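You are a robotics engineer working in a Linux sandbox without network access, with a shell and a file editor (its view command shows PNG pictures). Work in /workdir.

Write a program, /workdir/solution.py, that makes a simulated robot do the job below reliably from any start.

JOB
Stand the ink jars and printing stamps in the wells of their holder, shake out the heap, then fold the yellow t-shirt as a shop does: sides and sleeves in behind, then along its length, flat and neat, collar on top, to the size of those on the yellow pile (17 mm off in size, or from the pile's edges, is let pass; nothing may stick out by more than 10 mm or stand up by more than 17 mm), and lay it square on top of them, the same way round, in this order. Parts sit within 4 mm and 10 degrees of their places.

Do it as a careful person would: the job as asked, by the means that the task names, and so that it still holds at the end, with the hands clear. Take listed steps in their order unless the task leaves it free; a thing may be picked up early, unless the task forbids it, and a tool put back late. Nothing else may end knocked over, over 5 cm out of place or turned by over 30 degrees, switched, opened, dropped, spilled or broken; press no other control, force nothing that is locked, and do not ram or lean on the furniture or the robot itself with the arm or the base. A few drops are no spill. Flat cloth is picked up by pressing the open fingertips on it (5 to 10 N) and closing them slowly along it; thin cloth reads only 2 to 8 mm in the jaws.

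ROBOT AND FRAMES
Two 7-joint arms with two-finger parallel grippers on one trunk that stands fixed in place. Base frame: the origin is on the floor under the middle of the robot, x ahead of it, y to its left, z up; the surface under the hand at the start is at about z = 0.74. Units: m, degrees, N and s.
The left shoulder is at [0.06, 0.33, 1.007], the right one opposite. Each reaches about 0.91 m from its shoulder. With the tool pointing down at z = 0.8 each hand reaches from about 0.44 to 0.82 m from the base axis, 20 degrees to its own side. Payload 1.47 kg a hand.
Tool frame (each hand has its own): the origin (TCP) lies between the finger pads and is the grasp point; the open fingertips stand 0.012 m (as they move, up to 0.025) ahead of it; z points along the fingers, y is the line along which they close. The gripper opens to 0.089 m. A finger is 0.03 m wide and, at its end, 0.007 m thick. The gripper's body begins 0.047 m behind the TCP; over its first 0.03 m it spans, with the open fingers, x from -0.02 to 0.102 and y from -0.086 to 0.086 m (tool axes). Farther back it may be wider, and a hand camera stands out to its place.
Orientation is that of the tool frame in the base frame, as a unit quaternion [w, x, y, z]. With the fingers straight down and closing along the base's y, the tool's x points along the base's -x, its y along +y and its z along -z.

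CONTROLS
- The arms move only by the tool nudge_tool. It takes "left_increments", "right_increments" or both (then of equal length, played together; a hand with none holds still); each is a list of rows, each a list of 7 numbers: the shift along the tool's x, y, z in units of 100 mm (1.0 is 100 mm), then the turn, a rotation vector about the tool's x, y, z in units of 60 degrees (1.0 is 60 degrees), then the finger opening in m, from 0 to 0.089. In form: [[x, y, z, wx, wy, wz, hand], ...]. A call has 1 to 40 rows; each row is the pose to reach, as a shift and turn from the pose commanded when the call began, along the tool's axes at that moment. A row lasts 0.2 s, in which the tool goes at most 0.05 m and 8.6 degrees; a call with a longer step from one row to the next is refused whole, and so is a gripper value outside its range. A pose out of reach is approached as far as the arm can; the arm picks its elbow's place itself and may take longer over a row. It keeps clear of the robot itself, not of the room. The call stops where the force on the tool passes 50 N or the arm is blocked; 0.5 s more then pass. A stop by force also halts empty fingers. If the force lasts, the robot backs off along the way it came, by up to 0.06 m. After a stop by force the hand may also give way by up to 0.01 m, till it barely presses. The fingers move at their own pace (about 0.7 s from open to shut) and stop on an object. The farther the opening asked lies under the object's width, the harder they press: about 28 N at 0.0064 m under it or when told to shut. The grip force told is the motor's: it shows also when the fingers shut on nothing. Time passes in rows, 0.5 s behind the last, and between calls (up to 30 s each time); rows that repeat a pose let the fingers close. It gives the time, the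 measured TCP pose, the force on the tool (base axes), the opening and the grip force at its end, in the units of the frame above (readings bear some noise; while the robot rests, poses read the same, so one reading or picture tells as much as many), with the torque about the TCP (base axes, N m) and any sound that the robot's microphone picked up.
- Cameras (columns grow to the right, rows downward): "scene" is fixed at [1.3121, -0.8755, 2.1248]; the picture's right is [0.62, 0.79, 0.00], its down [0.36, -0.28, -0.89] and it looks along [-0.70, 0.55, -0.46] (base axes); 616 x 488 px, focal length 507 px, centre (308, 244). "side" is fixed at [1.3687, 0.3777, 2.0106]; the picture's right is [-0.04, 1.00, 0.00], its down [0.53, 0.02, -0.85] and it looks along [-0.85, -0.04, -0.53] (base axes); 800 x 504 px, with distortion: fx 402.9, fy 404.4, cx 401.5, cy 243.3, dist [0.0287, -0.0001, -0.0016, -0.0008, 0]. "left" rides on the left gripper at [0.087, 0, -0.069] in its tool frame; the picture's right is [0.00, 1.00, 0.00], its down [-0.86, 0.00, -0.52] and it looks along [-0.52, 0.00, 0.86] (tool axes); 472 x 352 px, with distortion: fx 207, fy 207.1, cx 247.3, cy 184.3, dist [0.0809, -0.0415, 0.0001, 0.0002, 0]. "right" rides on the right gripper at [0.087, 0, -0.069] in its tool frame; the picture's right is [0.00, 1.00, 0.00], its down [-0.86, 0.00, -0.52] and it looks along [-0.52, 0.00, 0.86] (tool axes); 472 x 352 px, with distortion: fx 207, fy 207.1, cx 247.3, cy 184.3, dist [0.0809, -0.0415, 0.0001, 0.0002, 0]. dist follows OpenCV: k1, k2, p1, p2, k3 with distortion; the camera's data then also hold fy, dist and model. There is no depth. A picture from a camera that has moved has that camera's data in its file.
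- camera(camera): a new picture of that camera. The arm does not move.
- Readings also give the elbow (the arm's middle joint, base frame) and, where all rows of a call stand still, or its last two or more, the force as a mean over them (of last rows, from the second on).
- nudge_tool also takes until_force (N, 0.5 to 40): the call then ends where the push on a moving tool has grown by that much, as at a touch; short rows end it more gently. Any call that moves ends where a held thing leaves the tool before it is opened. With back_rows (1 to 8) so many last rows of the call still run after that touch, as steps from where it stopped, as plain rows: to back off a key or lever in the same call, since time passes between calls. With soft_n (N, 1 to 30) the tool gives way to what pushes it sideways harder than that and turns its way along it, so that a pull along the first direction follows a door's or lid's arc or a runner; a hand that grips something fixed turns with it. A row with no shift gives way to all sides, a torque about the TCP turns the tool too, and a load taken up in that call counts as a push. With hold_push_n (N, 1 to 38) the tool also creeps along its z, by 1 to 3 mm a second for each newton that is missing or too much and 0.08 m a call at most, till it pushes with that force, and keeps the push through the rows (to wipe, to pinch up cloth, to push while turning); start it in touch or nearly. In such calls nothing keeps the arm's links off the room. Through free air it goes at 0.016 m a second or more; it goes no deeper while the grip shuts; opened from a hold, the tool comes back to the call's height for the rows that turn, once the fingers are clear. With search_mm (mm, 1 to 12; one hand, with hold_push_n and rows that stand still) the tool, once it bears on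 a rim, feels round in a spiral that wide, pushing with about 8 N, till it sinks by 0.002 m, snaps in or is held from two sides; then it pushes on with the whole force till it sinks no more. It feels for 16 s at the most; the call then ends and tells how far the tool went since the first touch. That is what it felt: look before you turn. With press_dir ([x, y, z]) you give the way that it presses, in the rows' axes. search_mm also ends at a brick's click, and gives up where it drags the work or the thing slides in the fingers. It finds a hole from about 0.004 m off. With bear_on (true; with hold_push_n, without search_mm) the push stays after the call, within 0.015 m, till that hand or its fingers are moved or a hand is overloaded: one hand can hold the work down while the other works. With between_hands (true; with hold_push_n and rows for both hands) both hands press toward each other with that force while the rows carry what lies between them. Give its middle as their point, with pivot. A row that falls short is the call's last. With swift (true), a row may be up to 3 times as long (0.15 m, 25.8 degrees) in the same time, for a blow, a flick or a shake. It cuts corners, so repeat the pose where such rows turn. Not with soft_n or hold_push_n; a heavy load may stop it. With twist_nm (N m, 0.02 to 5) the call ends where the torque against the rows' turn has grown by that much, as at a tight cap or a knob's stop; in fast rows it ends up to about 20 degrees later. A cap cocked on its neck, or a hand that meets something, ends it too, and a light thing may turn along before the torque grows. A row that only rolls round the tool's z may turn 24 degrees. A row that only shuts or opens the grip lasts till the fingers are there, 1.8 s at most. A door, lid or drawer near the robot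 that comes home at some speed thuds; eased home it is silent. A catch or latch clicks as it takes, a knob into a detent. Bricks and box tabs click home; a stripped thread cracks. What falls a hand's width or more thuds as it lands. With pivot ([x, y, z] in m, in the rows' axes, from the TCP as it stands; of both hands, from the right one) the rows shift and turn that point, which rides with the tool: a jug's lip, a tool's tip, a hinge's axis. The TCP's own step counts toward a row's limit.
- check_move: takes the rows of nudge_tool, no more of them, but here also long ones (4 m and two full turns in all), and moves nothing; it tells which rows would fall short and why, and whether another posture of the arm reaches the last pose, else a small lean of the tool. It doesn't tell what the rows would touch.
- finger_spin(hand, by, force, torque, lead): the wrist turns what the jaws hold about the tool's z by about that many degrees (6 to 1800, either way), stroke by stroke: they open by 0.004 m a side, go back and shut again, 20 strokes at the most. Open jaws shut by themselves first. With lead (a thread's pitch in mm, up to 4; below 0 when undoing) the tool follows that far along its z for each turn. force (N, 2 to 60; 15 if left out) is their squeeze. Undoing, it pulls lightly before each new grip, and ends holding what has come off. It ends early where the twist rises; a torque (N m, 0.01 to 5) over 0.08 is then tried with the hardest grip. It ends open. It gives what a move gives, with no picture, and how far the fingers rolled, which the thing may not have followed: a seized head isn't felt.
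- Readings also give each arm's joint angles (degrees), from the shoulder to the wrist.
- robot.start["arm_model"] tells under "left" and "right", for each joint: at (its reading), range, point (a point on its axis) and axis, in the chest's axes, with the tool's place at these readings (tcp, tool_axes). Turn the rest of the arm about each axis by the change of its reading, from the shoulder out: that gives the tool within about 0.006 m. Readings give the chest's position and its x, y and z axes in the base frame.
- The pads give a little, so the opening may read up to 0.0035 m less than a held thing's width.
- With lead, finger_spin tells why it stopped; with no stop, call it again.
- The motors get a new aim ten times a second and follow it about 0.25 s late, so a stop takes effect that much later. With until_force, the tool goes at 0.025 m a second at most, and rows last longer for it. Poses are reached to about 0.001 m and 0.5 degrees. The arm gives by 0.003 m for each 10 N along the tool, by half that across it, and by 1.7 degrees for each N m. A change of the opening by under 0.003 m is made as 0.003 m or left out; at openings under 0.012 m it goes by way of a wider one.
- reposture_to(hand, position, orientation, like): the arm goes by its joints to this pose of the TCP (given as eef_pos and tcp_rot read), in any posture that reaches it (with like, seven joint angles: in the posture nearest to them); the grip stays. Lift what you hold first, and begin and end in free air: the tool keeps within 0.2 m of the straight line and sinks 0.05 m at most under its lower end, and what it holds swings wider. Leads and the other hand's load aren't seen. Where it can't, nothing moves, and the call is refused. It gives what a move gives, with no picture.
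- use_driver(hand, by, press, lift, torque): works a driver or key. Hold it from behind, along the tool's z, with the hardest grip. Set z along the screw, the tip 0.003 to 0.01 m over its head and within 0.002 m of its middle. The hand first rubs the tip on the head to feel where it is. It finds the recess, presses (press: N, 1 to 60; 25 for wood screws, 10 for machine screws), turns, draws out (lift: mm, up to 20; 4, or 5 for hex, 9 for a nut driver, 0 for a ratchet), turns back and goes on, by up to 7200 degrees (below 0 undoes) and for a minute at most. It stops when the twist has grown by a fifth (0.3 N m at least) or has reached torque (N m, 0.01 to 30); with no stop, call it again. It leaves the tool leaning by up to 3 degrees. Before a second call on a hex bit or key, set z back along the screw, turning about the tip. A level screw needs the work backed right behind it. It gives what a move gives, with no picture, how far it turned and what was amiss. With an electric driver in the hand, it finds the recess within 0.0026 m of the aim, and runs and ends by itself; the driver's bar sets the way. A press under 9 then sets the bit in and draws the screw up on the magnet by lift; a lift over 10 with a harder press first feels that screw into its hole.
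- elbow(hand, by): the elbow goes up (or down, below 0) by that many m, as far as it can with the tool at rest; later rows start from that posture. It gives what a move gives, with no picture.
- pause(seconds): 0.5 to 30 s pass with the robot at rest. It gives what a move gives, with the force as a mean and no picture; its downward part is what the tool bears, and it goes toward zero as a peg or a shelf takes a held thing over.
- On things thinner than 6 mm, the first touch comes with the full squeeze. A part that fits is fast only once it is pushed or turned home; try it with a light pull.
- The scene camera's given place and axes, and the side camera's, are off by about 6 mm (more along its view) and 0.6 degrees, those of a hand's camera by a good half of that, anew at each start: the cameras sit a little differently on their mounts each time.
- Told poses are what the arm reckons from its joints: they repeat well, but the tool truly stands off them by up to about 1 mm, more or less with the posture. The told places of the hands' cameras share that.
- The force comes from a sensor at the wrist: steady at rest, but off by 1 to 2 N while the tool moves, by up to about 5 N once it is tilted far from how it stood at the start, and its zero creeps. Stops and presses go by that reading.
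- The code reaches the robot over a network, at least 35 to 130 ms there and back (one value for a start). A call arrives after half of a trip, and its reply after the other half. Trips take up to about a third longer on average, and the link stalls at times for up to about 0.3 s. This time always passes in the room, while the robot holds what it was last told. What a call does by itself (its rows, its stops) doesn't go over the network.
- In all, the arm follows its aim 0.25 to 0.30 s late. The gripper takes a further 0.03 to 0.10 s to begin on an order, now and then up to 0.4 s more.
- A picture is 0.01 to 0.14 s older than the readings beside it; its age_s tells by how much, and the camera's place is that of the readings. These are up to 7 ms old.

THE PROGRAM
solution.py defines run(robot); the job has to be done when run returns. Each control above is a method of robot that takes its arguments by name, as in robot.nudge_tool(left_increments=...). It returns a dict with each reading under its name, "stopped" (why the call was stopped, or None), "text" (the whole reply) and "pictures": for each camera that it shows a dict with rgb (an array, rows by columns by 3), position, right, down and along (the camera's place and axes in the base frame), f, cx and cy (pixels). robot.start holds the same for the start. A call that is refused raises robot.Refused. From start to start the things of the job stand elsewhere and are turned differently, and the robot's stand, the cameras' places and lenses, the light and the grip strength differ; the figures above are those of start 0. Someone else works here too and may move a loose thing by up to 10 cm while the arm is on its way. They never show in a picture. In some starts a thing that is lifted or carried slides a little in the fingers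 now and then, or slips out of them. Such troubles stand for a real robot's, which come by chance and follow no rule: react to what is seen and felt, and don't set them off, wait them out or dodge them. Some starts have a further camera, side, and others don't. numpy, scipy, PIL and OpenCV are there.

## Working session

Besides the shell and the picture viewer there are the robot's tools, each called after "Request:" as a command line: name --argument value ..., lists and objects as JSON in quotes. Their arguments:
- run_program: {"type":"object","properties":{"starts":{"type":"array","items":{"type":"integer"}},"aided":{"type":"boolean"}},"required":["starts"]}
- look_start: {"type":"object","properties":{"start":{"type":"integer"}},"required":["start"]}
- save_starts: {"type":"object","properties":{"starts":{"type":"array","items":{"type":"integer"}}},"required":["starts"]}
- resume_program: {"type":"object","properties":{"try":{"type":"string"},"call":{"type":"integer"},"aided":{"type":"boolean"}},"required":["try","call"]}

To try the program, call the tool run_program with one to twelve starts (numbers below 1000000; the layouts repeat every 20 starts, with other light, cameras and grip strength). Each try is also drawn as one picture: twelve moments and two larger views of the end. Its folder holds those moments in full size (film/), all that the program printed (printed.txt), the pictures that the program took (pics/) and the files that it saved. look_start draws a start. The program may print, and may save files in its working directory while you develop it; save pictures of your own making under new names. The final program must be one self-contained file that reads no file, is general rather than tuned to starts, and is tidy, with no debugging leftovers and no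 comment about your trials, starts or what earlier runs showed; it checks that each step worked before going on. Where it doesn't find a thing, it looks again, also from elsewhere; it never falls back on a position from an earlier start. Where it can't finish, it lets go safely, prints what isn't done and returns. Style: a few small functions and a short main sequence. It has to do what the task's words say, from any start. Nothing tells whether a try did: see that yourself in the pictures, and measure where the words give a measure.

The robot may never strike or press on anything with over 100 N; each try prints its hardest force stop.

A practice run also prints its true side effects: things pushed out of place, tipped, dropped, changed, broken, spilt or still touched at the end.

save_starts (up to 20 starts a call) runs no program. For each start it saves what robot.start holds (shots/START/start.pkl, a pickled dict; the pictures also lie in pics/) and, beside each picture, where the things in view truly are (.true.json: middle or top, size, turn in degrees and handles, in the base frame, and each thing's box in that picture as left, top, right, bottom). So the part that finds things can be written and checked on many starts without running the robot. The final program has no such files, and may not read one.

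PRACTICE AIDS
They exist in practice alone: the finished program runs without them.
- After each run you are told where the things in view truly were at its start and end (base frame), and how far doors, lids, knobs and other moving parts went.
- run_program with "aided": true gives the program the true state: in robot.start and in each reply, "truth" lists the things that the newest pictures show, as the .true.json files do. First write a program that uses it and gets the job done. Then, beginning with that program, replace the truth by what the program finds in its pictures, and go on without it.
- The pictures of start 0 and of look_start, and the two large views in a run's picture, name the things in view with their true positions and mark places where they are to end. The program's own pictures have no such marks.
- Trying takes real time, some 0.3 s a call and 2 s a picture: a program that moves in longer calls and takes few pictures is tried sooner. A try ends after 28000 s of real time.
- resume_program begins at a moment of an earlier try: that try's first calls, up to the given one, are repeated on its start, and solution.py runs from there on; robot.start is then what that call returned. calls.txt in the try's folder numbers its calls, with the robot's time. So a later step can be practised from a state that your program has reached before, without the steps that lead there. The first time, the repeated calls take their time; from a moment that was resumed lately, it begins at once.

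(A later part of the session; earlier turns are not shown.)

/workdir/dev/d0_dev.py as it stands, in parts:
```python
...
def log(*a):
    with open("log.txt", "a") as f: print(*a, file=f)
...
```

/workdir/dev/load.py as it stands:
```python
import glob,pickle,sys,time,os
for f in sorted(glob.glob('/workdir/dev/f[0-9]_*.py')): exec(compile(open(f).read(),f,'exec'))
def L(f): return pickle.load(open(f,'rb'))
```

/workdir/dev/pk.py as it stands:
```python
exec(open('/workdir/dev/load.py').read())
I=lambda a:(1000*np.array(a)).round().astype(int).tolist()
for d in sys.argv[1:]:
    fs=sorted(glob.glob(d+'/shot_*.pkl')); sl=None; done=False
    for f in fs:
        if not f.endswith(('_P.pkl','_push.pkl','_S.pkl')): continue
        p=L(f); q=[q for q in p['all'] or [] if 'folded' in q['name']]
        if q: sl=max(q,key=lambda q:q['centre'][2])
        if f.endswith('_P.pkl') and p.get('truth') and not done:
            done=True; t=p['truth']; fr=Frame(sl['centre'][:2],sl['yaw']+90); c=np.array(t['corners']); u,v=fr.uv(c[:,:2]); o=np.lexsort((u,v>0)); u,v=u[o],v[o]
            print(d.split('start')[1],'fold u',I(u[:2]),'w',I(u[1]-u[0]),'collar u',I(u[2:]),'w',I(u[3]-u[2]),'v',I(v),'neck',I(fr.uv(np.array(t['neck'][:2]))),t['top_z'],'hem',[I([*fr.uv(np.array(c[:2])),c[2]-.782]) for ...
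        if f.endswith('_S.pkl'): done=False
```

Request:
run_program --starts '[0,1,2,3,4,5,6,7,8,9,10,11]' --aided true

```text
start 0: the program ran to its end; ended at 748 s after 396 calls; force stops 0; side effects: none; picture: runs/022_start0/film.png
truly, at the start (base frame, m): fabric ink jar middle [0.315, 0.128, 0.775], turned -90.0 degrees; fabric ink jar middle [0.383, 0.14, 0.775], turned -90.0 degrees; fabric ink jar middle [0.451, 0.128, 0.775], turned -90.0 degrees; printing stamp middle [0.516, 0.133, 0.767], turned -90.0 degrees; printing stamp middle [0.572, 0.133, 0.767], turned -90.0 degrees; yellow t-shirt middle [0.323, -0.133, 0.772], its own corners (two of the hem, then the upper outer ends) [[0.244, -0.138, 0.741], [0.316, -0.129, 0.741], [0.372, -0.231, 0.741], [0.268, -0.056, 0.741]], the middle of its top edge [0.407, -0.155, 0.745], 21% lying open; ink holder middle [0.44, 0.246, 0.757], turned -90.0 degrees; ink board middle [0.44, 0.188, 0.748], turned -90.0 degrees
truly, at the end (base frame, m): fabric ink jar middle [0.324, 0.245, 0.781], turned -90.0 degrees; fabric ink jar middle [0.385, 0.245, 0.781], turned -23.0 degrees; fabric ink jar middle [0.449, 0.246, 0.781], turned -90.0 degrees; printing stamp middle [0.508, 0.246, 0.773], turned 0.0 degrees; printing stamp middle [0.562, 0.245, 0.773], turned -89.0 degrees; yellow t-shirt middle [0.547, -0.66, 0.795], its own corners (two of the hem, then the upper outer ends) [[0.611, -0.598, 0.796], [0.613, -0.655, 0.788], [0.593, -0.599, 0.805], [0.588, -0.618, 0.789]], the middle of its top edge [0.661, -0.622, 0.783], 29% lying open; folded yellow t-shirt middle [0.557, -0.656, 0.771], turned -67.0 degrees; folded yellow t-shirt middle [0.557, -0.663, 0.75], turned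 -67.0 degrees; ink holder middle [0.44, 0.246, 0.757], turned -90.0 degrees; ink board middle [0.44, 0.188, 0.748], turned -90.0 degrees

start 1: the program ran to its end; ended at 848 s after 482 calls; force stops 0; side effects: none; picture: runs/022_start1/film.png
truly, at the start (base frame, m): fabric ink jar middle [0.315, 0.128, 0.775], turned -90.0 degrees; fabric ink jar middle [0.383, 0.14, 0.775], turned -90.0 degrees; fabric ink jar middle [0.451, 0.128, 0.775], turned -90.0 degrees; printing stamp middle [0.516, 0.133, 0.767], turned -90.0 degrees; printing stamp middle [0.572, 0.133, 0.767], turned -90.0 degrees; yellow t-shirt middle [0.323, -0.133, 0.772], its own corners (two of the hem, then the upper outer ends) [[0.244, -0.138, 0.741], [0.316, -0.129, 0.741], [0.372, -0.231, 0.741], [0.268, -0.056, 0.741]], the middle of its top edge [0.407, -0.155, 0.745], 21% lying open; ink holder middle [0.44, 0.246, 0.757], turned -90.0 degrees; ink board middle [0.44, 0.188, 0.748], turned -90.0 degrees
truly, at the end (base frame, m): fabric ink jar middle [0.324, 0.246, 0.781], turned -83.0 degrees; fabric ink jar middle [0.385, 0.247, 0.781], turned -90.0 degrees; fabric ink jar middle [0.449, 0.247, 0.781], turned -1.0 degrees; printing stamp middle [0.508, 0.246, 0.773], turned -89.0 degrees; printing stamp middle [0.652, -0.009, 0.762], turned -9.0 degrees; yellow t-shirt middle [0.595, -0.639, 0.794], its own corners (two of the hem, then the upper outer ends) [[0.665, -0.547, 0.787], [0.681, -0.649, 0.79], [0.628, -0.582, 0.793], [0.639, -0.625, 0.788]], the middle of its top edge [0.696, -0.577, 0.783], 28% lying open; ink holder middle [0.441, 0.246, 0.757], turned -90.0 degrees; ink board middle [0.44, 0.188, 0.748], turned -90.0 degrees
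The jars and stamps are not all in their wells: a well of the holder is still empty.

start 2: the program ran to its end; ended at 714 s after 387 calls; force stops 1, the hardest at 50 N; side effects: none; picture: runs/022_start2/film.png
truly, at the start (base frame, m): fabric ink jar middle [0.315, 0.128, 0.775], turned -90.0 degrees; fabric ink jar middle [0.383, 0.14, 0.775], turned -90.0 degrees; fabric ink jar middle [0.451, 0.128, 0.775], turned -90.0 degrees; printing stamp middle [0.516, 0.133, 0.767], turned -90.0 degrees; printing stamp middle [0.572, 0.133, 0.767], turned -90.0 degrees; yellow t-shirt middle [0.317, -0.151, 0.772], its own corners (two of the hem, then the upper outer ends) [[0.396, -0.147, 0.741], [0.324, -0.156, 0.741], [0.268, -0.053, 0.741], [0.372, -0.228, 0.741]], the middle of its top edge [0.233, -0.129, 0.745], 21% lying open; ink holder middle [0.44, 0.246, 0.757], turned -90.0 degrees; ink board middle [0.44, 0.188, 0.748], turned -90.0 degrees
truly, at the end (base frame, m): fabric ink jar middle [0.317, 0.283, 0.781], turned -77.0 degrees; fabric ink jar middle [0.378, 0.297, 0.781], turned -78.0 degrees; fabric ink jar middle [0.439, 0.31, 0.781], turned -112.0 degrees; printing stamp middle [0.496, 0.321, 0.773], turned -78.0 degrees; printing stamp middle [0.549, 0.333, 0.773], turned -77.0 degrees; yellow t-shirt middle [0.552, -0.704, 0.794], its own corners (two of the hem, then the upper outer ends) [[0.652, -0.685, 0.786], [0.609, -0.758, 0.79], [0.624, -0.696, 0.794], [0.605, -0.708, 0.787]], the middle of its top edge [0.672, -0.719, 0.783], 29% lying open; ink holder middle [0.431, 0.308, 0.757], turned -78.0 degrees; ink board middle [0.44, 0.231, 0.748], turned -83.0 degrees

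start 3: the program ran to its end; ended at 712 s after 406 calls; force stops 0; side effects: none; picture: runs/022_start3/film.png
truly, at the start (base frame, m): fabric ink jar middle [0.315, 0.128, 0.775], turned -90.0 degrees; fabric ink jar middle [0.383, 0.14, 0.775], turned -90.0 degrees; fabric ink jar middle [0.451, 0.128, 0.775], turned -90.0 degrees; printing stamp middle [0.516, 0.133, 0.767], turned -90.0 degrees; printing stamp middle [0.572, 0.133, 0.767], turned -90.0 degrees; yellow t-shirt middle [0.323, -0.133, 0.772], its own corners (two of the hem, then the upper outer ends) [[0.244, -0.138, 0.741], [0.316, -0.129, 0.741], [0.372, -0.231, 0.741], [0.268, -0.056, 0.741]], the middle of its top edge [0.407, -0.155, 0.745], 21% lying open; ink board middle [0.44, 0.188, 0.748], turned -90.0 degrees; ink holder middle [0.44, 0.246, 0.757], turned -90.0 degrees
truly, at the end (base frame, m): fabric ink jar middle [0.32, 0.258, 0.781], turned -90.0 degrees; fabric ink jar middle [0.381, 0.256, 0.781], turned -82.0 degrees; fabric ink jar middle [0.444, 0.254, 0.781], turned -90.0 degrees; printing stamp middle [0.521, 0.191, 0.774], turned -71.0 degrees; printing stamp middle [0.556, 0.251, 0.773], turned -93.0 degrees; yellow t-shirt middle [0.409, -0.31, 0.764], its own corners (two of the hem, then the upper outer ends) [[0.417, -0.304, 0.742], [0.493, -0.35, 0.749], [0.455, -0.253, 0.755], [0.359, -0.211, 0.747]], the middle of its top edge [0.438, -0.277, 0.742], 24% lying open; ink holder middle [0.435, 0.255, 0.757], turned -92.0 degrees; ink board middle [0.44, 0.188, 0.748], turned -90.0 degrees
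The jars and stamps are not all in their wells: a well of the holder is still empty.
EXC SystemError('time')

start 4: the program ran to its end; ended at 567 s after 305 calls; force stops 0; side effects: none; picture: runs/022_start4/film.png
truly, at the start (base frame, m): fabric ink jar middle [0.315, 0.128, 0.775], turned -90.0 degrees; fabric ink jar middle [0.383, 0.14, 0.775], turned -90.0 degrees; fabric ink jar middle [0.451, 0.128, 0.775], turned -90.0 degrees; printing stamp middle [0.516, 0.133, 0.767], turned -90.0 degrees; printing stamp middle [0.572, 0.133, 0.767], turned -90.0 degrees; yellow t-shirt middle [0.317, -0.151, 0.772], its own corners (two of the hem, then the upper outer ends) [[0.396, -0.147, 0.741], [0.324, -0.156, 0.741], [0.268, -0.053, 0.741], [0.372, -0.228, 0.741]], the middle of its top edge [0.233, -0.129, 0.745], 21% lying open; ink holder middle [0.44, 0.246, 0.757], turned -90.0 degrees; ink board middle [0.44, 0.188, 0.748], turned -90.0 degrees
truly, at the end (base frame, m): fabric ink jar middle [0.325, 0.247, 0.781], turned -89.0 degrees; fabric ink jar middle [0.387, 0.246, 0.781], turned -90.0 degrees; fabric ink jar middle [0.449, 0.247, 0.781], turned -20.0 degrees; printing stamp middle [0.509, 0.245, 0.773], turned -89.0 degrees; printing stamp middle [0.561, 0.245, 0.773], turned -90.0 degrees; yellow t-shirt middle [0.58, -0.617, 0.795], its own corners (two of the hem, then the upper outer ends) [[0.682, -0.612, 0.789], [0.608, -0.678, 0.787], [0.655, -0.632, 0.797], [0.625, -0.635, 0.791]], the middle of its top edge [0.687, -0.677, 0.783], 30% lying open; ink holder middle [0.441, 0.246, 0.757], turned -90.0 degrees; ink board middle [0.441, 0.188, 0.748], turned -90.0 degrees

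start 5: the program ran to its end; ended at 1066 s after 533 calls; force stops 0; side effects: none; picture: runs/022_start5/film.png
truly, at the start (base frame, m): fabric ink jar middle [0.315, 0.128, 0.775], turned -90.0 degrees; fabric ink jar middle [0.383, 0.14, 0.775], turned -90.0 degrees; fabric ink jar middle [0.451, 0.128, 0.775], turned -90.0 degrees; printing stamp middle [0.516, 0.133, 0.767], turned -90.0 degrees; printing stamp middle [0.572, 0.133, 0.767], turned -90.0 degrees; yellow t-shirt middle [0.323, -0.133, 0.772], its own corners (two of the hem, then the upper outer ends) [[0.244, -0.138, 0.741], [0.316, -0.129, 0.741], [0.372, -0.231, 0.741], [0.268, -0.056, 0.741]], the middle of its top edge [0.407, -0.155, 0.745], 21% lying open; ink holder middle [0.44, 0.246, 0.757], turned -90.0 degrees; ink board middle [0.44, 0.188, 0.748], turned -90.0 degrees
truly, at the end (base frame, m): fabric ink jar middle [0.694, 0.003, 0.762], turned 105.0 degrees; fabric ink jar middle [0.385, 0.244, 0.781], turned -90.0 degrees; fabric ink jar middle [0.448, 0.245, 0.781], turned -90.0 degrees; printing stamp middle [0.507, 0.245, 0.773], turned -90.0 degrees; printing stamp middle [0.643, -0.01, 0.762], turned 21.0 degrees; yellow t-shirt middle [0.541, -0.722, 0.795], its own corners (two of the hem, then the upper outer ends) [[0.639, -0.708, 0.791], [0.586, -0.772, 0.784], [0.614, -0.71, 0.794], [0.58, -0.741, 0.795]], the middle of its top edge [0.662, -0.743, 0.783], 29% lying open; folded yellow t-shirt middle [0.552, -0.717, 0.771], turned -102.0 degrees; folded yellow t-shirt middle [0.559, -0.726, 0.75], turned -104.0 degrees; ink holder middle [0.44, 0.246, 0.757], turned -90.0 degrees; ink board middle [0.44, 0.188, 0.748], turned -90.0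 degrees
The jars and stamps are not all in their wells: a well of the holder is still empty.

start 6: the program ran to its end; ended at 658 s after 345 calls; force stops 0; side effects: none; picture: runs/022_start6/film.png
truly, at the start (base frame, m): fabric ink jar middle [0.315, 0.128, 0.775], turned -90.0 degrees; fabric ink jar middle [0.383, 0.14, 0.775], turned -90.0 degrees; fabric ink jar middle [0.451, 0.128, 0.775], turned -90.0 degrees; printing stamp middle [0.516, 0.133, 0.767], turned -90.0 degrees; printing stamp middle [0.572, 0.133, 0.767], turned -90.0 degrees; yellow t-shirt middle [0.323, -0.133, 0.772], its own corners (two of the hem, then the upper outer ends) [[0.244, -0.138, 0.741], [0.316, -0.129, 0.741], [0.372, -0.231, 0.741], [0.268, -0.056, 0.741]], the middle of its top edge [0.407, -0.155, 0.745], 21% lying open; ink holder middle [0.44, 0.246, 0.757], turned -90.0 degrees; ink board middle [0.44, 0.188, 0.748], turned -90.0 degrees
truly, at the end (base frame, m): fabric ink jar middle [0.324, 0.247, 0.781], turned -90.0 degrees; fabric ink jar middle [0.387, 0.245, 0.781], turned 9.0 degrees; fabric ink jar middle [0.449, 0.246, 0.781], turned -90.0 degrees; printing stamp middle [0.508, 0.247, 0.773], turned -90.0 degrees; printing stamp middle [0.562, 0.245, 0.773], turned -90.0 degrees; yellow t-shirt middle [0.509, -0.735, 0.795], its own corners (two of the hem, then the upper outer ends) [[0.572, -0.709, 0.796], [0.6, -0.794, 0.793], [0.565, -0.734, 0.794], [0.548, -0.738, 0.79]], the middle of its top edge [0.623, -0.748, 0.783], 29% lying open; ink holder middle [0.441, 0.246, 0.757], turned -90.0 degrees; ink board middle [0.441, 0.188, 0.748], turned -90.0 degrees

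start 7: the program ran to its end; ended at 720 s after 426 calls; force stops 0; side effects: none; picture: runs/022_start7/film.png
truly, at the start (base frame, m): fabric ink jar middle [0.315, 0.128, 0.775], turned -90.0 degrees; fabric ink jar middle [0.383, 0.14, 0.775], turned -90.0 degrees; fabric ink jar middle [0.451, 0.128, 0.775], turned -90.0 degrees; printing stamp middle [0.516, 0.133, 0.767], turned -90.0 degrees; printing stamp middle [0.572, 0.133, 0.767], turned -90.0 degrees; yellow t-shirt middle [0.317, -0.151, 0.772], its own corners (two of the hem, then the upper outer ends) [[0.396, -0.147, 0.741], [0.324, -0.156, 0.741], [0.268, -0.053, 0.741], [0.372, -0.228, 0.741]], the middle of its top edge [0.233, -0.129, 0.745], 21% lying open; ink holder middle [0.44, 0.246, 0.757], turned -90.0 degrees; ink board middle [0.44, 0.188, 0.748], turned -90.0 degrees
truly, at the end (base frame, m): fabric ink jar middle [0.324, 0.253, 0.781], turned -88.0 degrees; fabric ink jar middle [0.385, 0.253, 0.781], turned -89.0 degrees; fabric ink jar middle [0.448, 0.254, 0.781], turned -83.0 degrees; printing stamp middle [0.508, 0.258, 0.773], turned 1.0 degrees; printing stamp middle [0.561, 0.258, 0.773], turned -89.0 degrees; yellow t-shirt middle [0.439, -0.668, 0.795], its own corners (two of the hem, then the upper outer ends) [[0.517, -0.669, 0.791], [0.502, -0.722, 0.783], [0.484, -0.631, 0.806], [0.483, -0.675, 0.794]], the middle of its top edge [0.548, -0.711, 0.783], 28% lying open; folded yellow t-shirt middle [0.451, -0.675, 0.771], turned -107.0 degrees; folded yellow t-shirt middle [0.447, -0.678, 0.75], turned -108.0 degrees; ink holder middle [0.44, 0.255, 0.757], turned -89.0 degrees; ink board middle [0.441, 0.196, 0.748], turned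 -89.0 degrees

start 8: the program ran to its end; ended at 472 s after 248 calls; force stops 0; side effects: none; picture: runs/022_start8/film.png
truly, at the start (base frame, m): fabric ink jar middle [0.315, 0.128, 0.775], turned -90.0 degrees; fabric ink jar middle [0.383, 0.14, 0.775], turned -90.0 degrees; fabric ink jar middle [0.451, 0.128, 0.775], turned -90.0 degrees; printing stamp middle [0.516, 0.133, 0.767], turned -90.0 degrees; printing stamp middle [0.572, 0.133, 0.767], turned -90.0 degrees; yellow t-shirt middle [0.317, -0.151, 0.772], its own corners (two of the hem, then the upper outer ends) [[0.396, -0.147, 0.741], [0.324, -0.156, 0.741], [0.268, -0.053, 0.741], [0.372, -0.228, 0.741]], the middle of its top edge [0.233, -0.129, 0.745], 21% lying open; ink holder middle [0.44, 0.246, 0.757], turned -90.0 degrees; ink board middle [0.44, 0.188, 0.748], turned -90.0 degrees
truly, at the end (base frame, m): fabric ink jar middle [0.323, 0.246, 0.781], turned -90.0 degrees; fabric ink jar middle [0.384, 0.246, 0.781], turned -90.0 degrees; fabric ink jar middle [0.447, 0.247, 0.781], turned -95.0 degrees; printing stamp middle [0.508, 0.246, 0.773], turned -90.0 degrees; printing stamp middle [0.562, 0.246, 0.773], turned -90.0 degrees; yellow t-shirt middle [0.634, -0.698, 0.793], its own corners (two of the hem, then the upper outer ends) [[0.685, -0.567, 0.775], [0.735, -0.715, 0.789], [0.661, -0.637, 0.794], [0.675, -0.677, 0.787]], the middle of its top edge [0.748, -0.671, 0.783], 30% lying open; folded yellow t-shirt middle [0.645, -0.698, 0.771], turned -71.0 degrees; folded yellow t-shirt middle [0.659, -0.69, 0.75], turned -73.0 degrees; ink holder middle [0.44, 0.246, 0.757], turned -90.0 degrees; ink board middle [0.44, 0.188, 0.748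], turned -90.0 degrees

start 9: the program ran to its end; ended at 557 s after 292 calls; force stops 0; side effects: none; picture: runs/022_start9/film.png
truly, at the start (base frame, m): fabric ink jar middle [0.315, 0.128, 0.775], turned -90.0 degrees; fabric ink jar middle [0.383, 0.14, 0.775], turned -90.0 degrees; fabric ink jar middle [0.451, 0.128, 0.775], turned -90.0 degrees; printing stamp middle [0.516, 0.133, 0.767], turned -90.0 degrees; printing stamp middle [0.572, 0.133, 0.767], turned -90.0 degrees; yellow t-shirt middle [0.317, -0.151, 0.772], its own corners (two of the hem, then the upper outer ends) [[0.396, -0.147, 0.741], [0.324, -0.156, 0.741], [0.268, -0.053, 0.741], [0.372, -0.228, 0.741]], the middle of its top edge [0.233, -0.129, 0.745], 21% lying open; ink holder middle [0.44, 0.246, 0.757], turned -90.0 degrees; ink board middle [0.44, 0.188, 0.748], turned -90.0 degrees
truly, at the end (base frame, m): fabric ink jar middle [0.324, 0.247, 0.781], turned -89.0 degrees; fabric ink jar middle [0.384, 0.246, 0.781], turned -8.0 degrees; fabric ink jar middle [0.448, 0.245, 0.781], turned -90.0 degrees; printing stamp middle [0.508, 0.246, 0.773], turned -89.0 degrees; printing stamp middle [0.562, 0.245, 0.773], turned -90.0 degrees; yellow t-shirt middle [0.61, -0.648, 0.793], its own corners (two of the hem, then the upper outer ends) [[0.726, -0.624, 0.793], [0.67, -0.719, 0.792], [0.671, -0.639, 0.796], [0.639, -0.684, 0.787]], the middle of its top edge [0.721, -0.682, 0.783], 29% lying open; folded yellow t-shirt middle [0.62, -0.652, 0.771], turned -109.0 degrees; folded yellow t-shirt middle [0.615, -0.652, 0.75], turned -111.0 degrees; ink holder middle [0.44, 0.246, 0.757], turned -90.0 degrees; ink board middle [0.44,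 0.188, 0.748], turned -90.0 degrees

start 10: the program ran to its end; ended at 754 s after 463 calls; force stops 0; side effects: none; picture: runs/022_start10/film.png
truly, at the start (base frame, m): fabric ink jar middle [0.315, 0.128, 0.775], turned -90.0 degrees; fabric ink jar middle [0.383, 0.14, 0.775], turned -90.0 degrees; fabric ink jar middle [0.451, 0.128, 0.775], turned -90.0 degrees; printing stamp middle [0.516, 0.133, 0.767], turned -90.0 degrees; printing stamp middle [0.572, 0.133, 0.767], turned -90.0 degrees; yellow t-shirt middle [0.317, -0.151, 0.772], its own corners (two of the hem, then the upper outer ends) [[0.396, -0.147, 0.741], [0.324, -0.156, 0.741], [0.268, -0.053, 0.741], [0.372, -0.228, 0.741]], the middle of its top edge [0.233, -0.129, 0.745], 21% lying open; ink holder middle [0.44, 0.246, 0.757], turned -90.0 degrees; ink board middle [0.44, 0.188, 0.748], turned -90.0 degrees
truly, at the end (base frame, m): fabric ink jar middle [0.321, 0.234, 0.781], turned -83.0 degrees; fabric ink jar middle [0.383, 0.236, 0.781], turned -89.0 degrees; fabric ink jar middle [0.445, 0.238, 0.781], turned -89.0 degrees; printing stamp middle [0.505, 0.24, 0.773], turned -87.0 degrees; printing stamp middle [0.559, 0.244, 0.773], turned 3.0 degrees; yellow t-shirt middle [0.639, -0.698, 0.795], its own corners (two of the hem, then the upper outer ends) [[0.732, -0.681, 0.792], [0.705, -0.744, 0.787], [0.707, -0.673, 0.803], [0.692, -0.706, 0.789]], the middle of its top edge [0.751, -0.732, 0.783], 29% lying open; folded yellow t-shirt middle [0.644, -0.696, 0.771], turned -104.0 degrees; folded yellow t-shirt middle [0.642, -0.702, 0.75], turned -105.0 degrees; ink holder middle [0.439, 0.238, 0.757], turned -87.0 degrees; ink board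 middle [0.445, 0.181, 0.748], turned -87.0 degrees

start 11: the program ran to its end; ended at 614 s after 335 calls; force stops 0; side effects: none; picture: runs/022_start11/film.png
truly, at the start (base frame, m): fabric ink jar middle [0.315, 0.128, 0.775], turned -90.0 degrees; fabric ink jar middle [0.383, 0.14, 0.775], turned -90.0 degrees; fabric ink jar middle [0.451, 0.128, 0.775], turned -90.0 degrees; printing stamp middle [0.516, 0.133, 0.767], turned -90.0 degrees; printing stamp middle [0.572, 0.133, 0.767], turned -90.0 degrees; yellow t-shirt middle [0.323, -0.133, 0.772], its own corners (two of the hem, then the upper outer ends) [[0.244, -0.138, 0.741], [0.316, -0.129, 0.741], [0.372, -0.231, 0.741], [0.268, -0.056, 0.741]], the middle of its top edge [0.407, -0.155, 0.745], 21% lying open; ink holder middle [0.44, 0.246, 0.757], turned -90.0 degrees; ink board middle [0.44, 0.188, 0.748], turned -90.0 degrees
truly, at the end (base frame, m): fabric ink jar middle [0.322, 0.247, 0.781], turned -90.0 degrees; fabric ink jar middle [0.387, 0.246, 0.781], turned -89.0 degrees; fabric ink jar middle [0.449, 0.245, 0.781], turned 18.0 degrees; printing stamp middle [0.509, 0.246, 0.773], turned -90.0 degrees; printing stamp middle [0.563, 0.246, 0.773], turned -91.0 degrees; yellow t-shirt middle [0.565, -0.763, 0.794], its own corners (two of the hem, then the upper outer ends) [[0.665, -0.697, 0.792], [0.631, -0.803, 0.787], [0.624, -0.72, 0.797], [0.605, -0.791, 0.791]], the middle of its top edge [0.681, -0.757, 0.783], 29% lying open; folded yellow t-shirt middle [0.577, -0.758, 0.771], turned -90.0 degrees; folded yellow t-shirt middle [0.592, -0.762, 0.75], turned -91.0 degrees; ink holder middle [0.441, 0.246, 0.757], turned -90.0 degrees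; ink board middle [0.44, 0.188, 0.748], turned -90.0 degrees
```

```bash
cd /workdir/dev; cat > plog.sh <<'E'
for d in "$@"; do echo "== $d $(sed '/^draw_taut/,$d' $d/log.txt | grep -v -E '^  |^SNAP|calibrate|aim_stamp|seat True|forced drop|fetch_stray None' | sed -E 's/lower_into True/in/; s/find_stray/fs/; s/F\(/(/; s/(0\.[0-9]{3})[0-9]/\1/g; s/, /,/g; s/TROUBLE/T/' | cut -c1-60 | uniq | head -${N:-24} | tr '\n' '|')"; done
E
cat > clog.sh <<'E'
for d in "$@"; do echo "== ${d##*/} $(sed -n '/^draw_taut/,$p' $d/log.txt | grep -v -E '^  |^SNAP|^draw_taut|see_strip|place_beside|put_down|lies_square|is_face_up True|lies_open True' | sed -E 's/find_hem F.*/hem/; s/measure_strip/ms/; s/see_pile F/p/; s/(0\.[0-9]{3})[0-9]/\1/g; s/ +/ /g; s/TROUBLE/T/; s/shake_out/so/; s/lay_by_hem/lay/' | cut -c1-80 | tr '\n' '|') real $(grep SNAP $d/log.txt | tail -1 | sed 's/.*real //')"; done
E
sh plog.sh ../runs/022_start{1,2,3,5,7,10} 2>/dev/null || true; for k in 1 2 3 5 7 10; do sh plog.sh ../runs/022_start$k; done 2>/dev/null | head -0; sh clog.sh ../runs/022_start*
```

```text
== ../runs/022_start1 in|DROP stamp 0.2|T seat 64 the fingers met something beside the stamp|T seat 74 the fingers met something beside the stamp|T seat 84 the fingers met something beside the stamp|T seat 94 the fingers met something beside the stamp|T seat 104 the fingers met something beside the stamp|T seat 114 the fingers met something beside the stamp|T seat 124 the fingers met something beside the stamp|T seat 134 the fingers met something beside the stamp|T seat 144 the fingers met something beside the stamp|lower_into False|seat False|T seat 185 stopped in row 6 (left hand): the held thing left|truth [([0.573,0.165,0.763],112)]|fs (stamp,(0.571,0.167,280.0),True)|DROP jar 0.212|truth [([0.451,0.165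,0.767],89)]|fs (jar,(0.449,0.164,272.0),True)|truth [([0.629,0.0,0.77],0)]|fs (jar,(0.628,0.000,0.0),False)|truth [([0.573,0.165,0.763],112)]|fs (stamp,(0.572,0.167,280.0),True)|T fetch_stray 242 stopped in row 5 (left hand): the held thi|
== ../runs/022_start2 in|DROP stamp 0.235|truth [([0.52,0.235,0.785],0)]|fs (stamp,(0.520,0.235,0.0),False)|in|DROP jar 0.235|truth [([0.441,0.255,0.787],43)]|fs (jar,(0.431,0.267,0.0),False)|T lower_into 144 stopped in row 3 (left hand): the force on |T seat 144 stopped in row 3 (left hand): the force on the to|truth [([0.449,0.255,0.775],0)]|fs (jar,(0.377,0.297,0.0),False)|in|truth []|fs (jar,(0.377,0.296,0.0),False)|truth []|fs (stamp,(0.499,0.322,0.0),False)|truth [([0.401,0.199,0.767],0)]|fs (stamp,(0.549,0.334,0.0),False)|truth [([0.401,0.199,0.767],0),([0.482,0.216,0.767],0)]|fs None|in|
== ../runs/022_start3 DROP jar 0.238|truth [([0.392,0.254,0.787],49)]|fs (jar,(0.402,0.262,0.0),False)|in|DROP stamp 0.205|truth [([0.519,0.192,0.774],39)]|fs None|in|T seat 122 the fingers met something beside the stamp|T seat 132 the fingers met something beside the stamp|truth [([0.521,0.192,0.774],38)]|fs None|in|T seat 165 the fingers met something beside the stamp|truth [([0.521,0.192,0.774],37)]|fs None|truth [([0.521,0.192,0.774],37)]|fs None|T seat 197 the fingers met something beside the stamp|truth [([0.521,0.191,0.774],37)]|fs None|truth [([0.521,0.191,0.774],37)]|fs None|T seat 233 the fingers met something beside the stamp|
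== ../runs/022_start5 in|DROP stamp 0.21|truth [([0.571,0.161,0.763],112)]|fs (stamp,(0.573,0.163,264.0),True)|truth [([0.637,0.0,0.762],0)]|fs None|in|truth [([0.637,0.0,0.762],0)]|fs None|DROP jar 0.2|truth [([0.324,0.148,0.767],89)]|fs (jar,(0.324,0.147,272.0),True)|truth [([0.745,0.016,0.762],89)]|fs (jar,(0.746,0.016,8.0),True)|truth [([0.73,0.002,0.762],89)]|fs (jar,(0.732,0.002,0.0),True)|truth [([0.74,0.017,0.762],89)]|fs (jar,(0.740,0.018,8.0),True)|truth [([0.739,-0.002,0.762],89)]|fs (jar,(0.740,-0.002,0.0),True)|truth [([0.734,0.006,0.762],89)]|fs (jar,(0.736,0.006,8.0),True)|truth [([0.725,0.003,0.762],89)]|fs (jar,(0.726,0.004,0.0),True)|
== ../runs/022_start7 in|lower_into False|seat False|DROP stamp 0.203|truth [([0.53,0.157,0.763],112)]|fs (stamp,(0.527,0.159,288.0),True)|truth [([0.632,0.0,0.762],0)]|fs (stamp,(0.626,-0.008,0.0),False)|in|truth [([0.632,0.0,0.762],0)]|fs (stamp,(0.628,-0.008,0.0),False)|in|DROP jar 0.232|truth [([0.447,0.256,0.786],56)]|fs None|in|truth [([0.447,0.256,0.786],56)]|fs (jar,(0.447,0.242,96.0),True)|T fetch_stray 194 the part is not in the fingers|truth [([0.447,0.256,0.787],59)]|fs None|truth [([0.447,0.256,0.787],59)]|fs None|truth [([0.447,0.256,0.787],59)]|
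== ../runs/022_start10 in|DROP stamp 0.211|truth [([0.577,0.165,0.763],112)]|fs None|in|truth [([0.577,0.165,0.763],112)]|fs None|DROP jar 0.243|truth []|fs (jar,(0.324,0.247,0.0),False)|in|truth []|fs (jar,(0.324,0.248,0.0),False)|truth [([0.577,0.165,0.763],112)]|fs None|in|truth [([0.577,0.165,0.763],112)]|fs None|truth [([0.577,0.165,0.763],112)]|fs None|truth [([0.577,0.165,0.763],112)]|fs None|truth [([0.577,0.165,0.763],112)]|fs (stamp,(0.580,0.218,0.0),False)|
== 022_start0 so 0.421|hem|is_face_up False|so 0.421|hem|lay True|hem|ms [-0.005 -0.014 -0.002]|ms [-0.000 -0.002 0.011]|p(0.558,-0.657,34.7)|p(0.448,-0.291,1.2)|square [ 0.093 0.101 -0.123 0.119]|square [ 0.093 0.096 -0.123 0.121]|p(0.558,-0.657,22.2)| real 2852
== 022_start1 so 0.423|hem|is_face_up False|so 0.421|hem|lay True|hem|ms [-0.002 -0.013 -0.008]|p(0.598,-0.645,27.6)|p(0.476,-0.307,15.8)|square [ 0.096 0.098 -0.121 0.117]|square [ 0.092 0.092 -0.121 0.117]|p(0.605,-0.635,25.9)| real 2731
== 022_start10 so 0.422|hem|lay True|hem|ms [-0.000 -0.002 0.001]|p(0.646,-0.700,-12.4)|p(0.561,-0.347,42.2)|square [ 0.095 0.103 -0.116 0.117]|square [ 0.092 0.093 -0.115 0.117]|p(0.646,-0.702,-15.9)| real 2594
== 022_start11 so 0.421|hem|is_face_up False|so 0.422|hem|lay True|hem|ms [ 0.002 -0.007 -0.004 ]|p(0.595,-0.762,2.4)|p(0.500,-0.325,26.6)|square [ 0.101 0.097 -0.122 0.114]|square [ 0.109 0.091 -0.136 0.101]|p(0.574,-0.765,0.0)| real 2584
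== 022_start2 so 0.420|hem|lay True|hem|ms [-0.005 -0.011 -0.004]|p(0.581,-0.706,-8.8)|p(0.502,-0.332,35.7)|square [ 0.096 0.1 -0.117 0.121]|square [ 0.106 0.09 -0.131 0.111]|p(0.563,-0.706,-11.3)| real 2594
== 022_start3 so 0.421|hem|lay True|hem|is_face_up False|so 0.413|find_hem None|so 0.343|find_hem None|Traceback (most recent call last):|SystemError: time|| real 2641
== 022_start4 so 0.422|hem|lay True|hem|ms [-0.014 -0.016 -0.004]|ms [ 0.003 -0.005 0.001]|p(0.597,-0.621,-26.6)|p(0.574,-0.349,38.9)|square [ 0.092 0.102 -0.117 0.117]|square [ 0.092 0.095 -0.116 0.118]|p(0.592,-0.622,-29.6)| real 2713
== 022_start5 so 0.420|hem|is_face_up False|so 0.421|hem|lay True|hem|ms [ 0.001 -0.012 -0.006]|p(0.569,-0.721,-10.8)|p(0.503,-0.327,32.0)|square [ 0.096 0.096 -0.117 0.121]|square [ 0.104 0.087 -0.127 0.113]|p(0.553,-0.727,-13.7)| real 3133
== 022_start6 so 0.422|hem|is_face_up False|so 0.422|hem|lay True|hem|ms [-0.009 0.002 0.010]|p(0.514,-0.738,0.0)|p(0.472,-0.311,12.3)|square [ 0.098 0.108 -0.118 0.115]|square [ 0.098 0.098 -0.118 0.116]|p(0.516,-0.736,-5.2)| real 2707
== 022_start7 so 0.421|hem|lay True|hem|ms [-0.014 -0.007 -0.004]|p(0.448,-0.678,-14.9)|p(0.459,-0.313,13.4)|square [ 0.095 0.096 -0.121 0.112]|square [ 0.093 0.093 -0.121 0.112]|p(0.447,-0.674,-16.4)| real 2570
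== 022_start8 so 0.421|hem|lay True|hem|ms [-0.006 -0.008 -0.000]|p(0.658,-0.692,21.1)|p(0.496,-0.324,31.0)|square [ 0.111 0.097 -0.119 0.116]|square [ 0.119 0.086 -0.133 0.103]|p(0.644,-0.691,18.8)| real 2086
== 022_start9 so 0.422|hem|lay True|hem|ms [ 0.003 -0.005 -0.005]|p(0.621,-0.657,-18.4)|p(0.565,-0.334,40.7)|square [ 0.102 0.095 -0.118 0.11 ]|square [ 0.096 0.092 -0.117 0.112]|p(0.619,-0.650,-20.4)| real 2335
```

```bash
cd /workdir/dev; H=0.15 python3 sheet.py ../v/a.png 240 1920 $(for k in 0 1 4 6 7 9 10 8; do ls ../runs/022_start$k/*before* ../runs/022_start$k/*after* | sort; done); python3 pk.py ../runs/022_start*
```

```text
0 fold u [-82, 92] w 174 collar u [-95, 90] w 185 v [-113, -106, 99, 98] neck [-9, 109] 0.815 hem [[34, 73, 15], [-20, 53, 6]] cuff [[39, 56], [23, 43]]
1 fold u [-76, 85] w 161 collar u [-91, 96] w 187 v [-118, -112, 95, 97] neck [16, 105] 0.814 hem [[59, 89, 6], [-47, 61, 5]] cuff [[41, 42], [-4, 34]]
10 fold u [-95, 85] w 180 collar u [-92, 92] w 183 v [-103, -108, 110, 94] neck [-4, 112] 0.814 hem [[43, 81, 6], [-34, 75, 5]] cuff [[42, 54], [7, 48]]
11 fold u [-84, 83] w 167 collar u [-94, 90] w 184 v [-113, -110, 96, 96] neck [11, 104] 0.814 hem [[71, 86, 9], [-37, 56, 5]] cuff [[46, 46], [-25, 30]]
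2 fold u [-87, 79] w 166 collar u [-92, 90] w 182 v [-105, -112, 100, 105] neck [10, 112] 0.813 hem [[39, 86, 4], [-42, 58, 8]] cuff [[23, 60], [8, 45]]
4 fold u [-89, 88] w 177 collar u [-93, 94] w 187 v [-110, -106, 101, 97] neck [-4, 112] 0.814 hem [[53, 77, 6], [-46, 46, 3]] cuff [[21, 62], [4, 39]]
5 fold u [-83, 94] w 177 collar u [-92, 90] w 182 v [-113, -100, 100, 108] neck [9, 113] 0.815 hem [[40, 83, 9], [-37, 48, 3]] cuff [[30, 59], [-8, 34]]
6 fold u [-90, 93] w 183 collar u [-107, 86] w 193 v [-109, -105, 95, 103] neck [-12, 105] 0.817 hem [[28, 54, 14], [-66, 84, 12]] cuff [[0, 47], [-3, 31]]
7 fold u [-86, 83] w 169 collar u [-92, 92] w 184 v [-112, -113, 97, 91] neck [-7, 103] 0.815 hem [[27, 62, 8], [-33, 64, 1]] cuff [[53, 19], [10, 30]]
8 fold u [-87, 87] w 173 collar u [-93, 113] w 207 v [-108, -108, 102, 76] neck [-6, 106] 0.812 hem [[99, 86, 6], [-43, 80, 7]] cuff [[54, 34], [12, 36]]
9 fold u [-88, 92] w 179 collar u [-86, 97] w 183 v [-108, -106, 83, 93] neck [9, 105] 0.811 hem [[72, 90, 7], [-45, 70, 11]] cuff [[33, 44], [-20, 29]]
```

View /workdir/v/a.png

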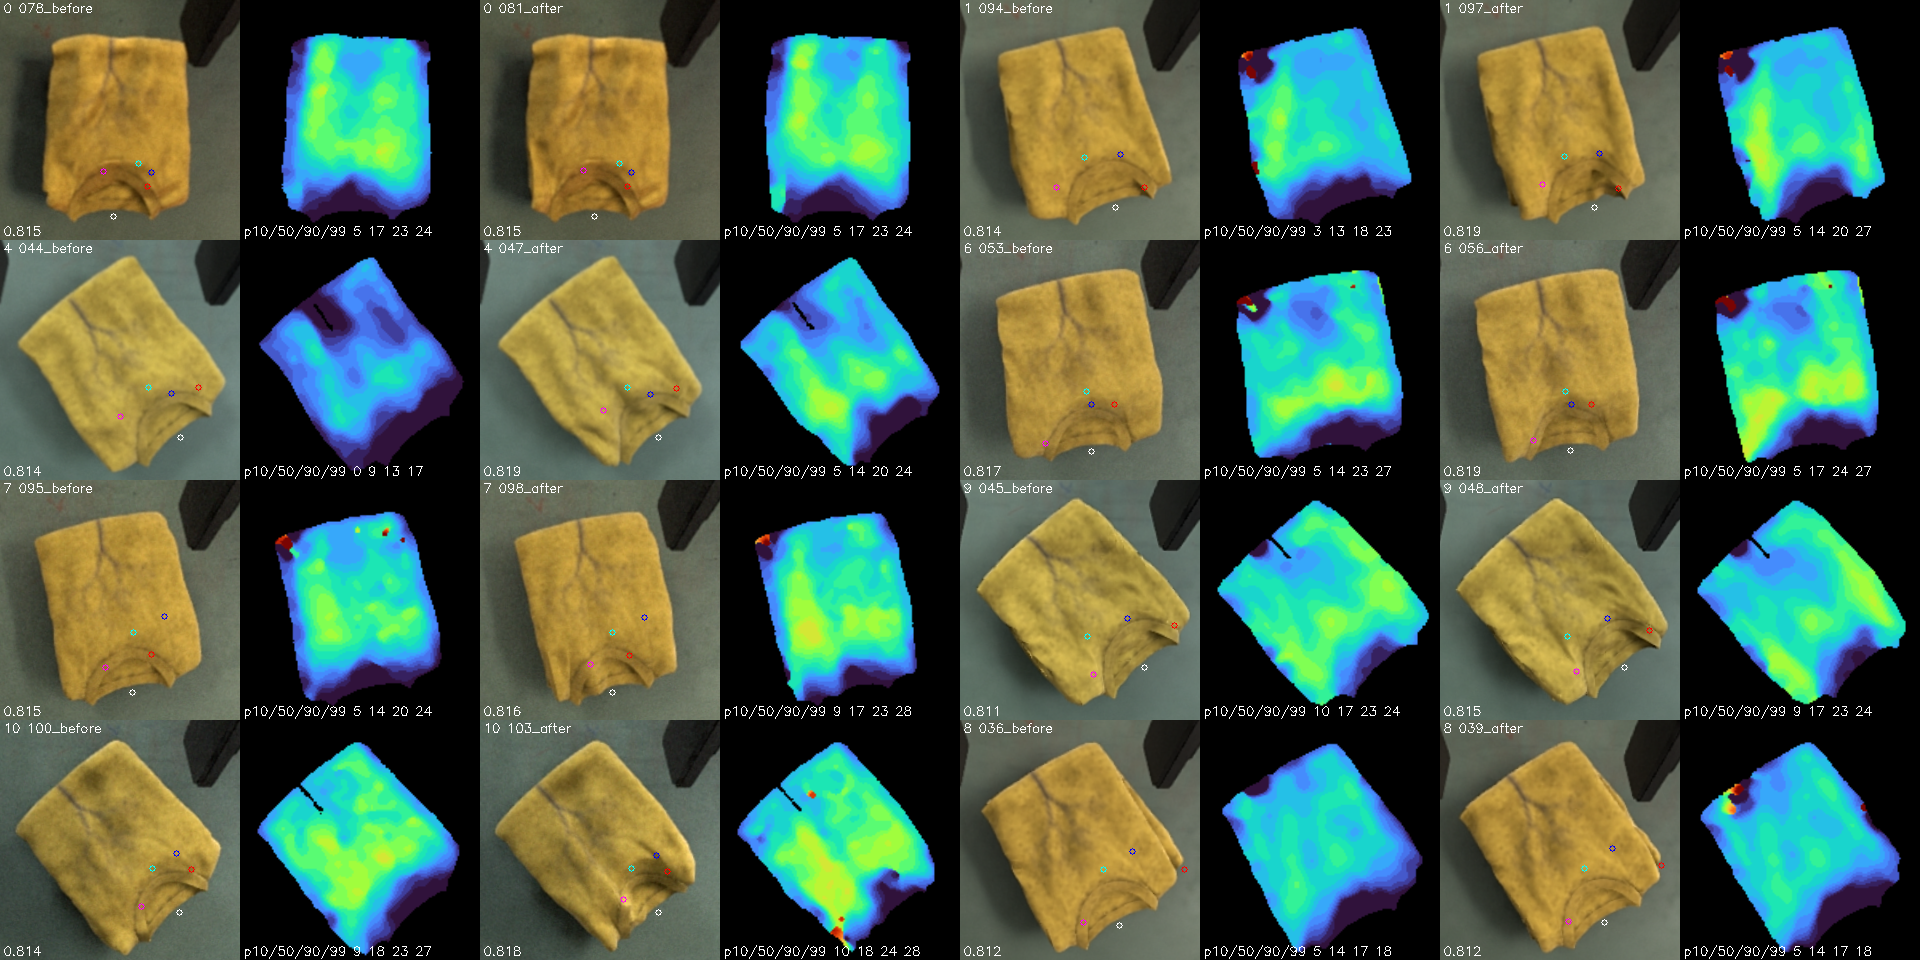

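```bash
cd /workdir/dev; H=0.3 python3 sheet.py ../v/a.png 300 1800 $(ls ../runs/022_start3/shot* | grep -v raw | tail -9) $(ls ../runs/022_start8/shot* | grep -E '_(B|S).pkl' | head -2); sed -n '/^draw_taut/,$p' ../runs/022_start3/log.txt | grep -v '^  \[' | cut -c1-100 | head -24
```

```text
draw_taut 0.4216
shake_out 0.4216
SNAP 94 A call 343 0.773 t 561.9 real 1034
find_hem F(0.5519,-0.2109,179.2)
is_face_up True
lay_by_hem True
SNAP 95 B call 358 0.772 t 597.0 real 1405
find_hem F(0.6997,-0.1606,187.3)
is_face_up False
draw_taut 0.4133
shake_out 0.4133
SNAP 96 A call 374 0.796 t 637.3 real 1899
find_hem None
SNAP 97 A call 377 0.796 t 640.1 real 1903
draw_taut 0.3432
shake_out 0.3432
SNAP 98 A call 393 0.791 t 684.0 real 2388
find_hem None
put_down None
SNAP 99 U call 403 0.8 t 709.5 real 2637
SNAP 100 U call 406 0.8 t 712.1 real 2641
Traceback (most recent call last):
  File "solution.py", line 1186, in run
    try: body(spy, start_no(robot))
```

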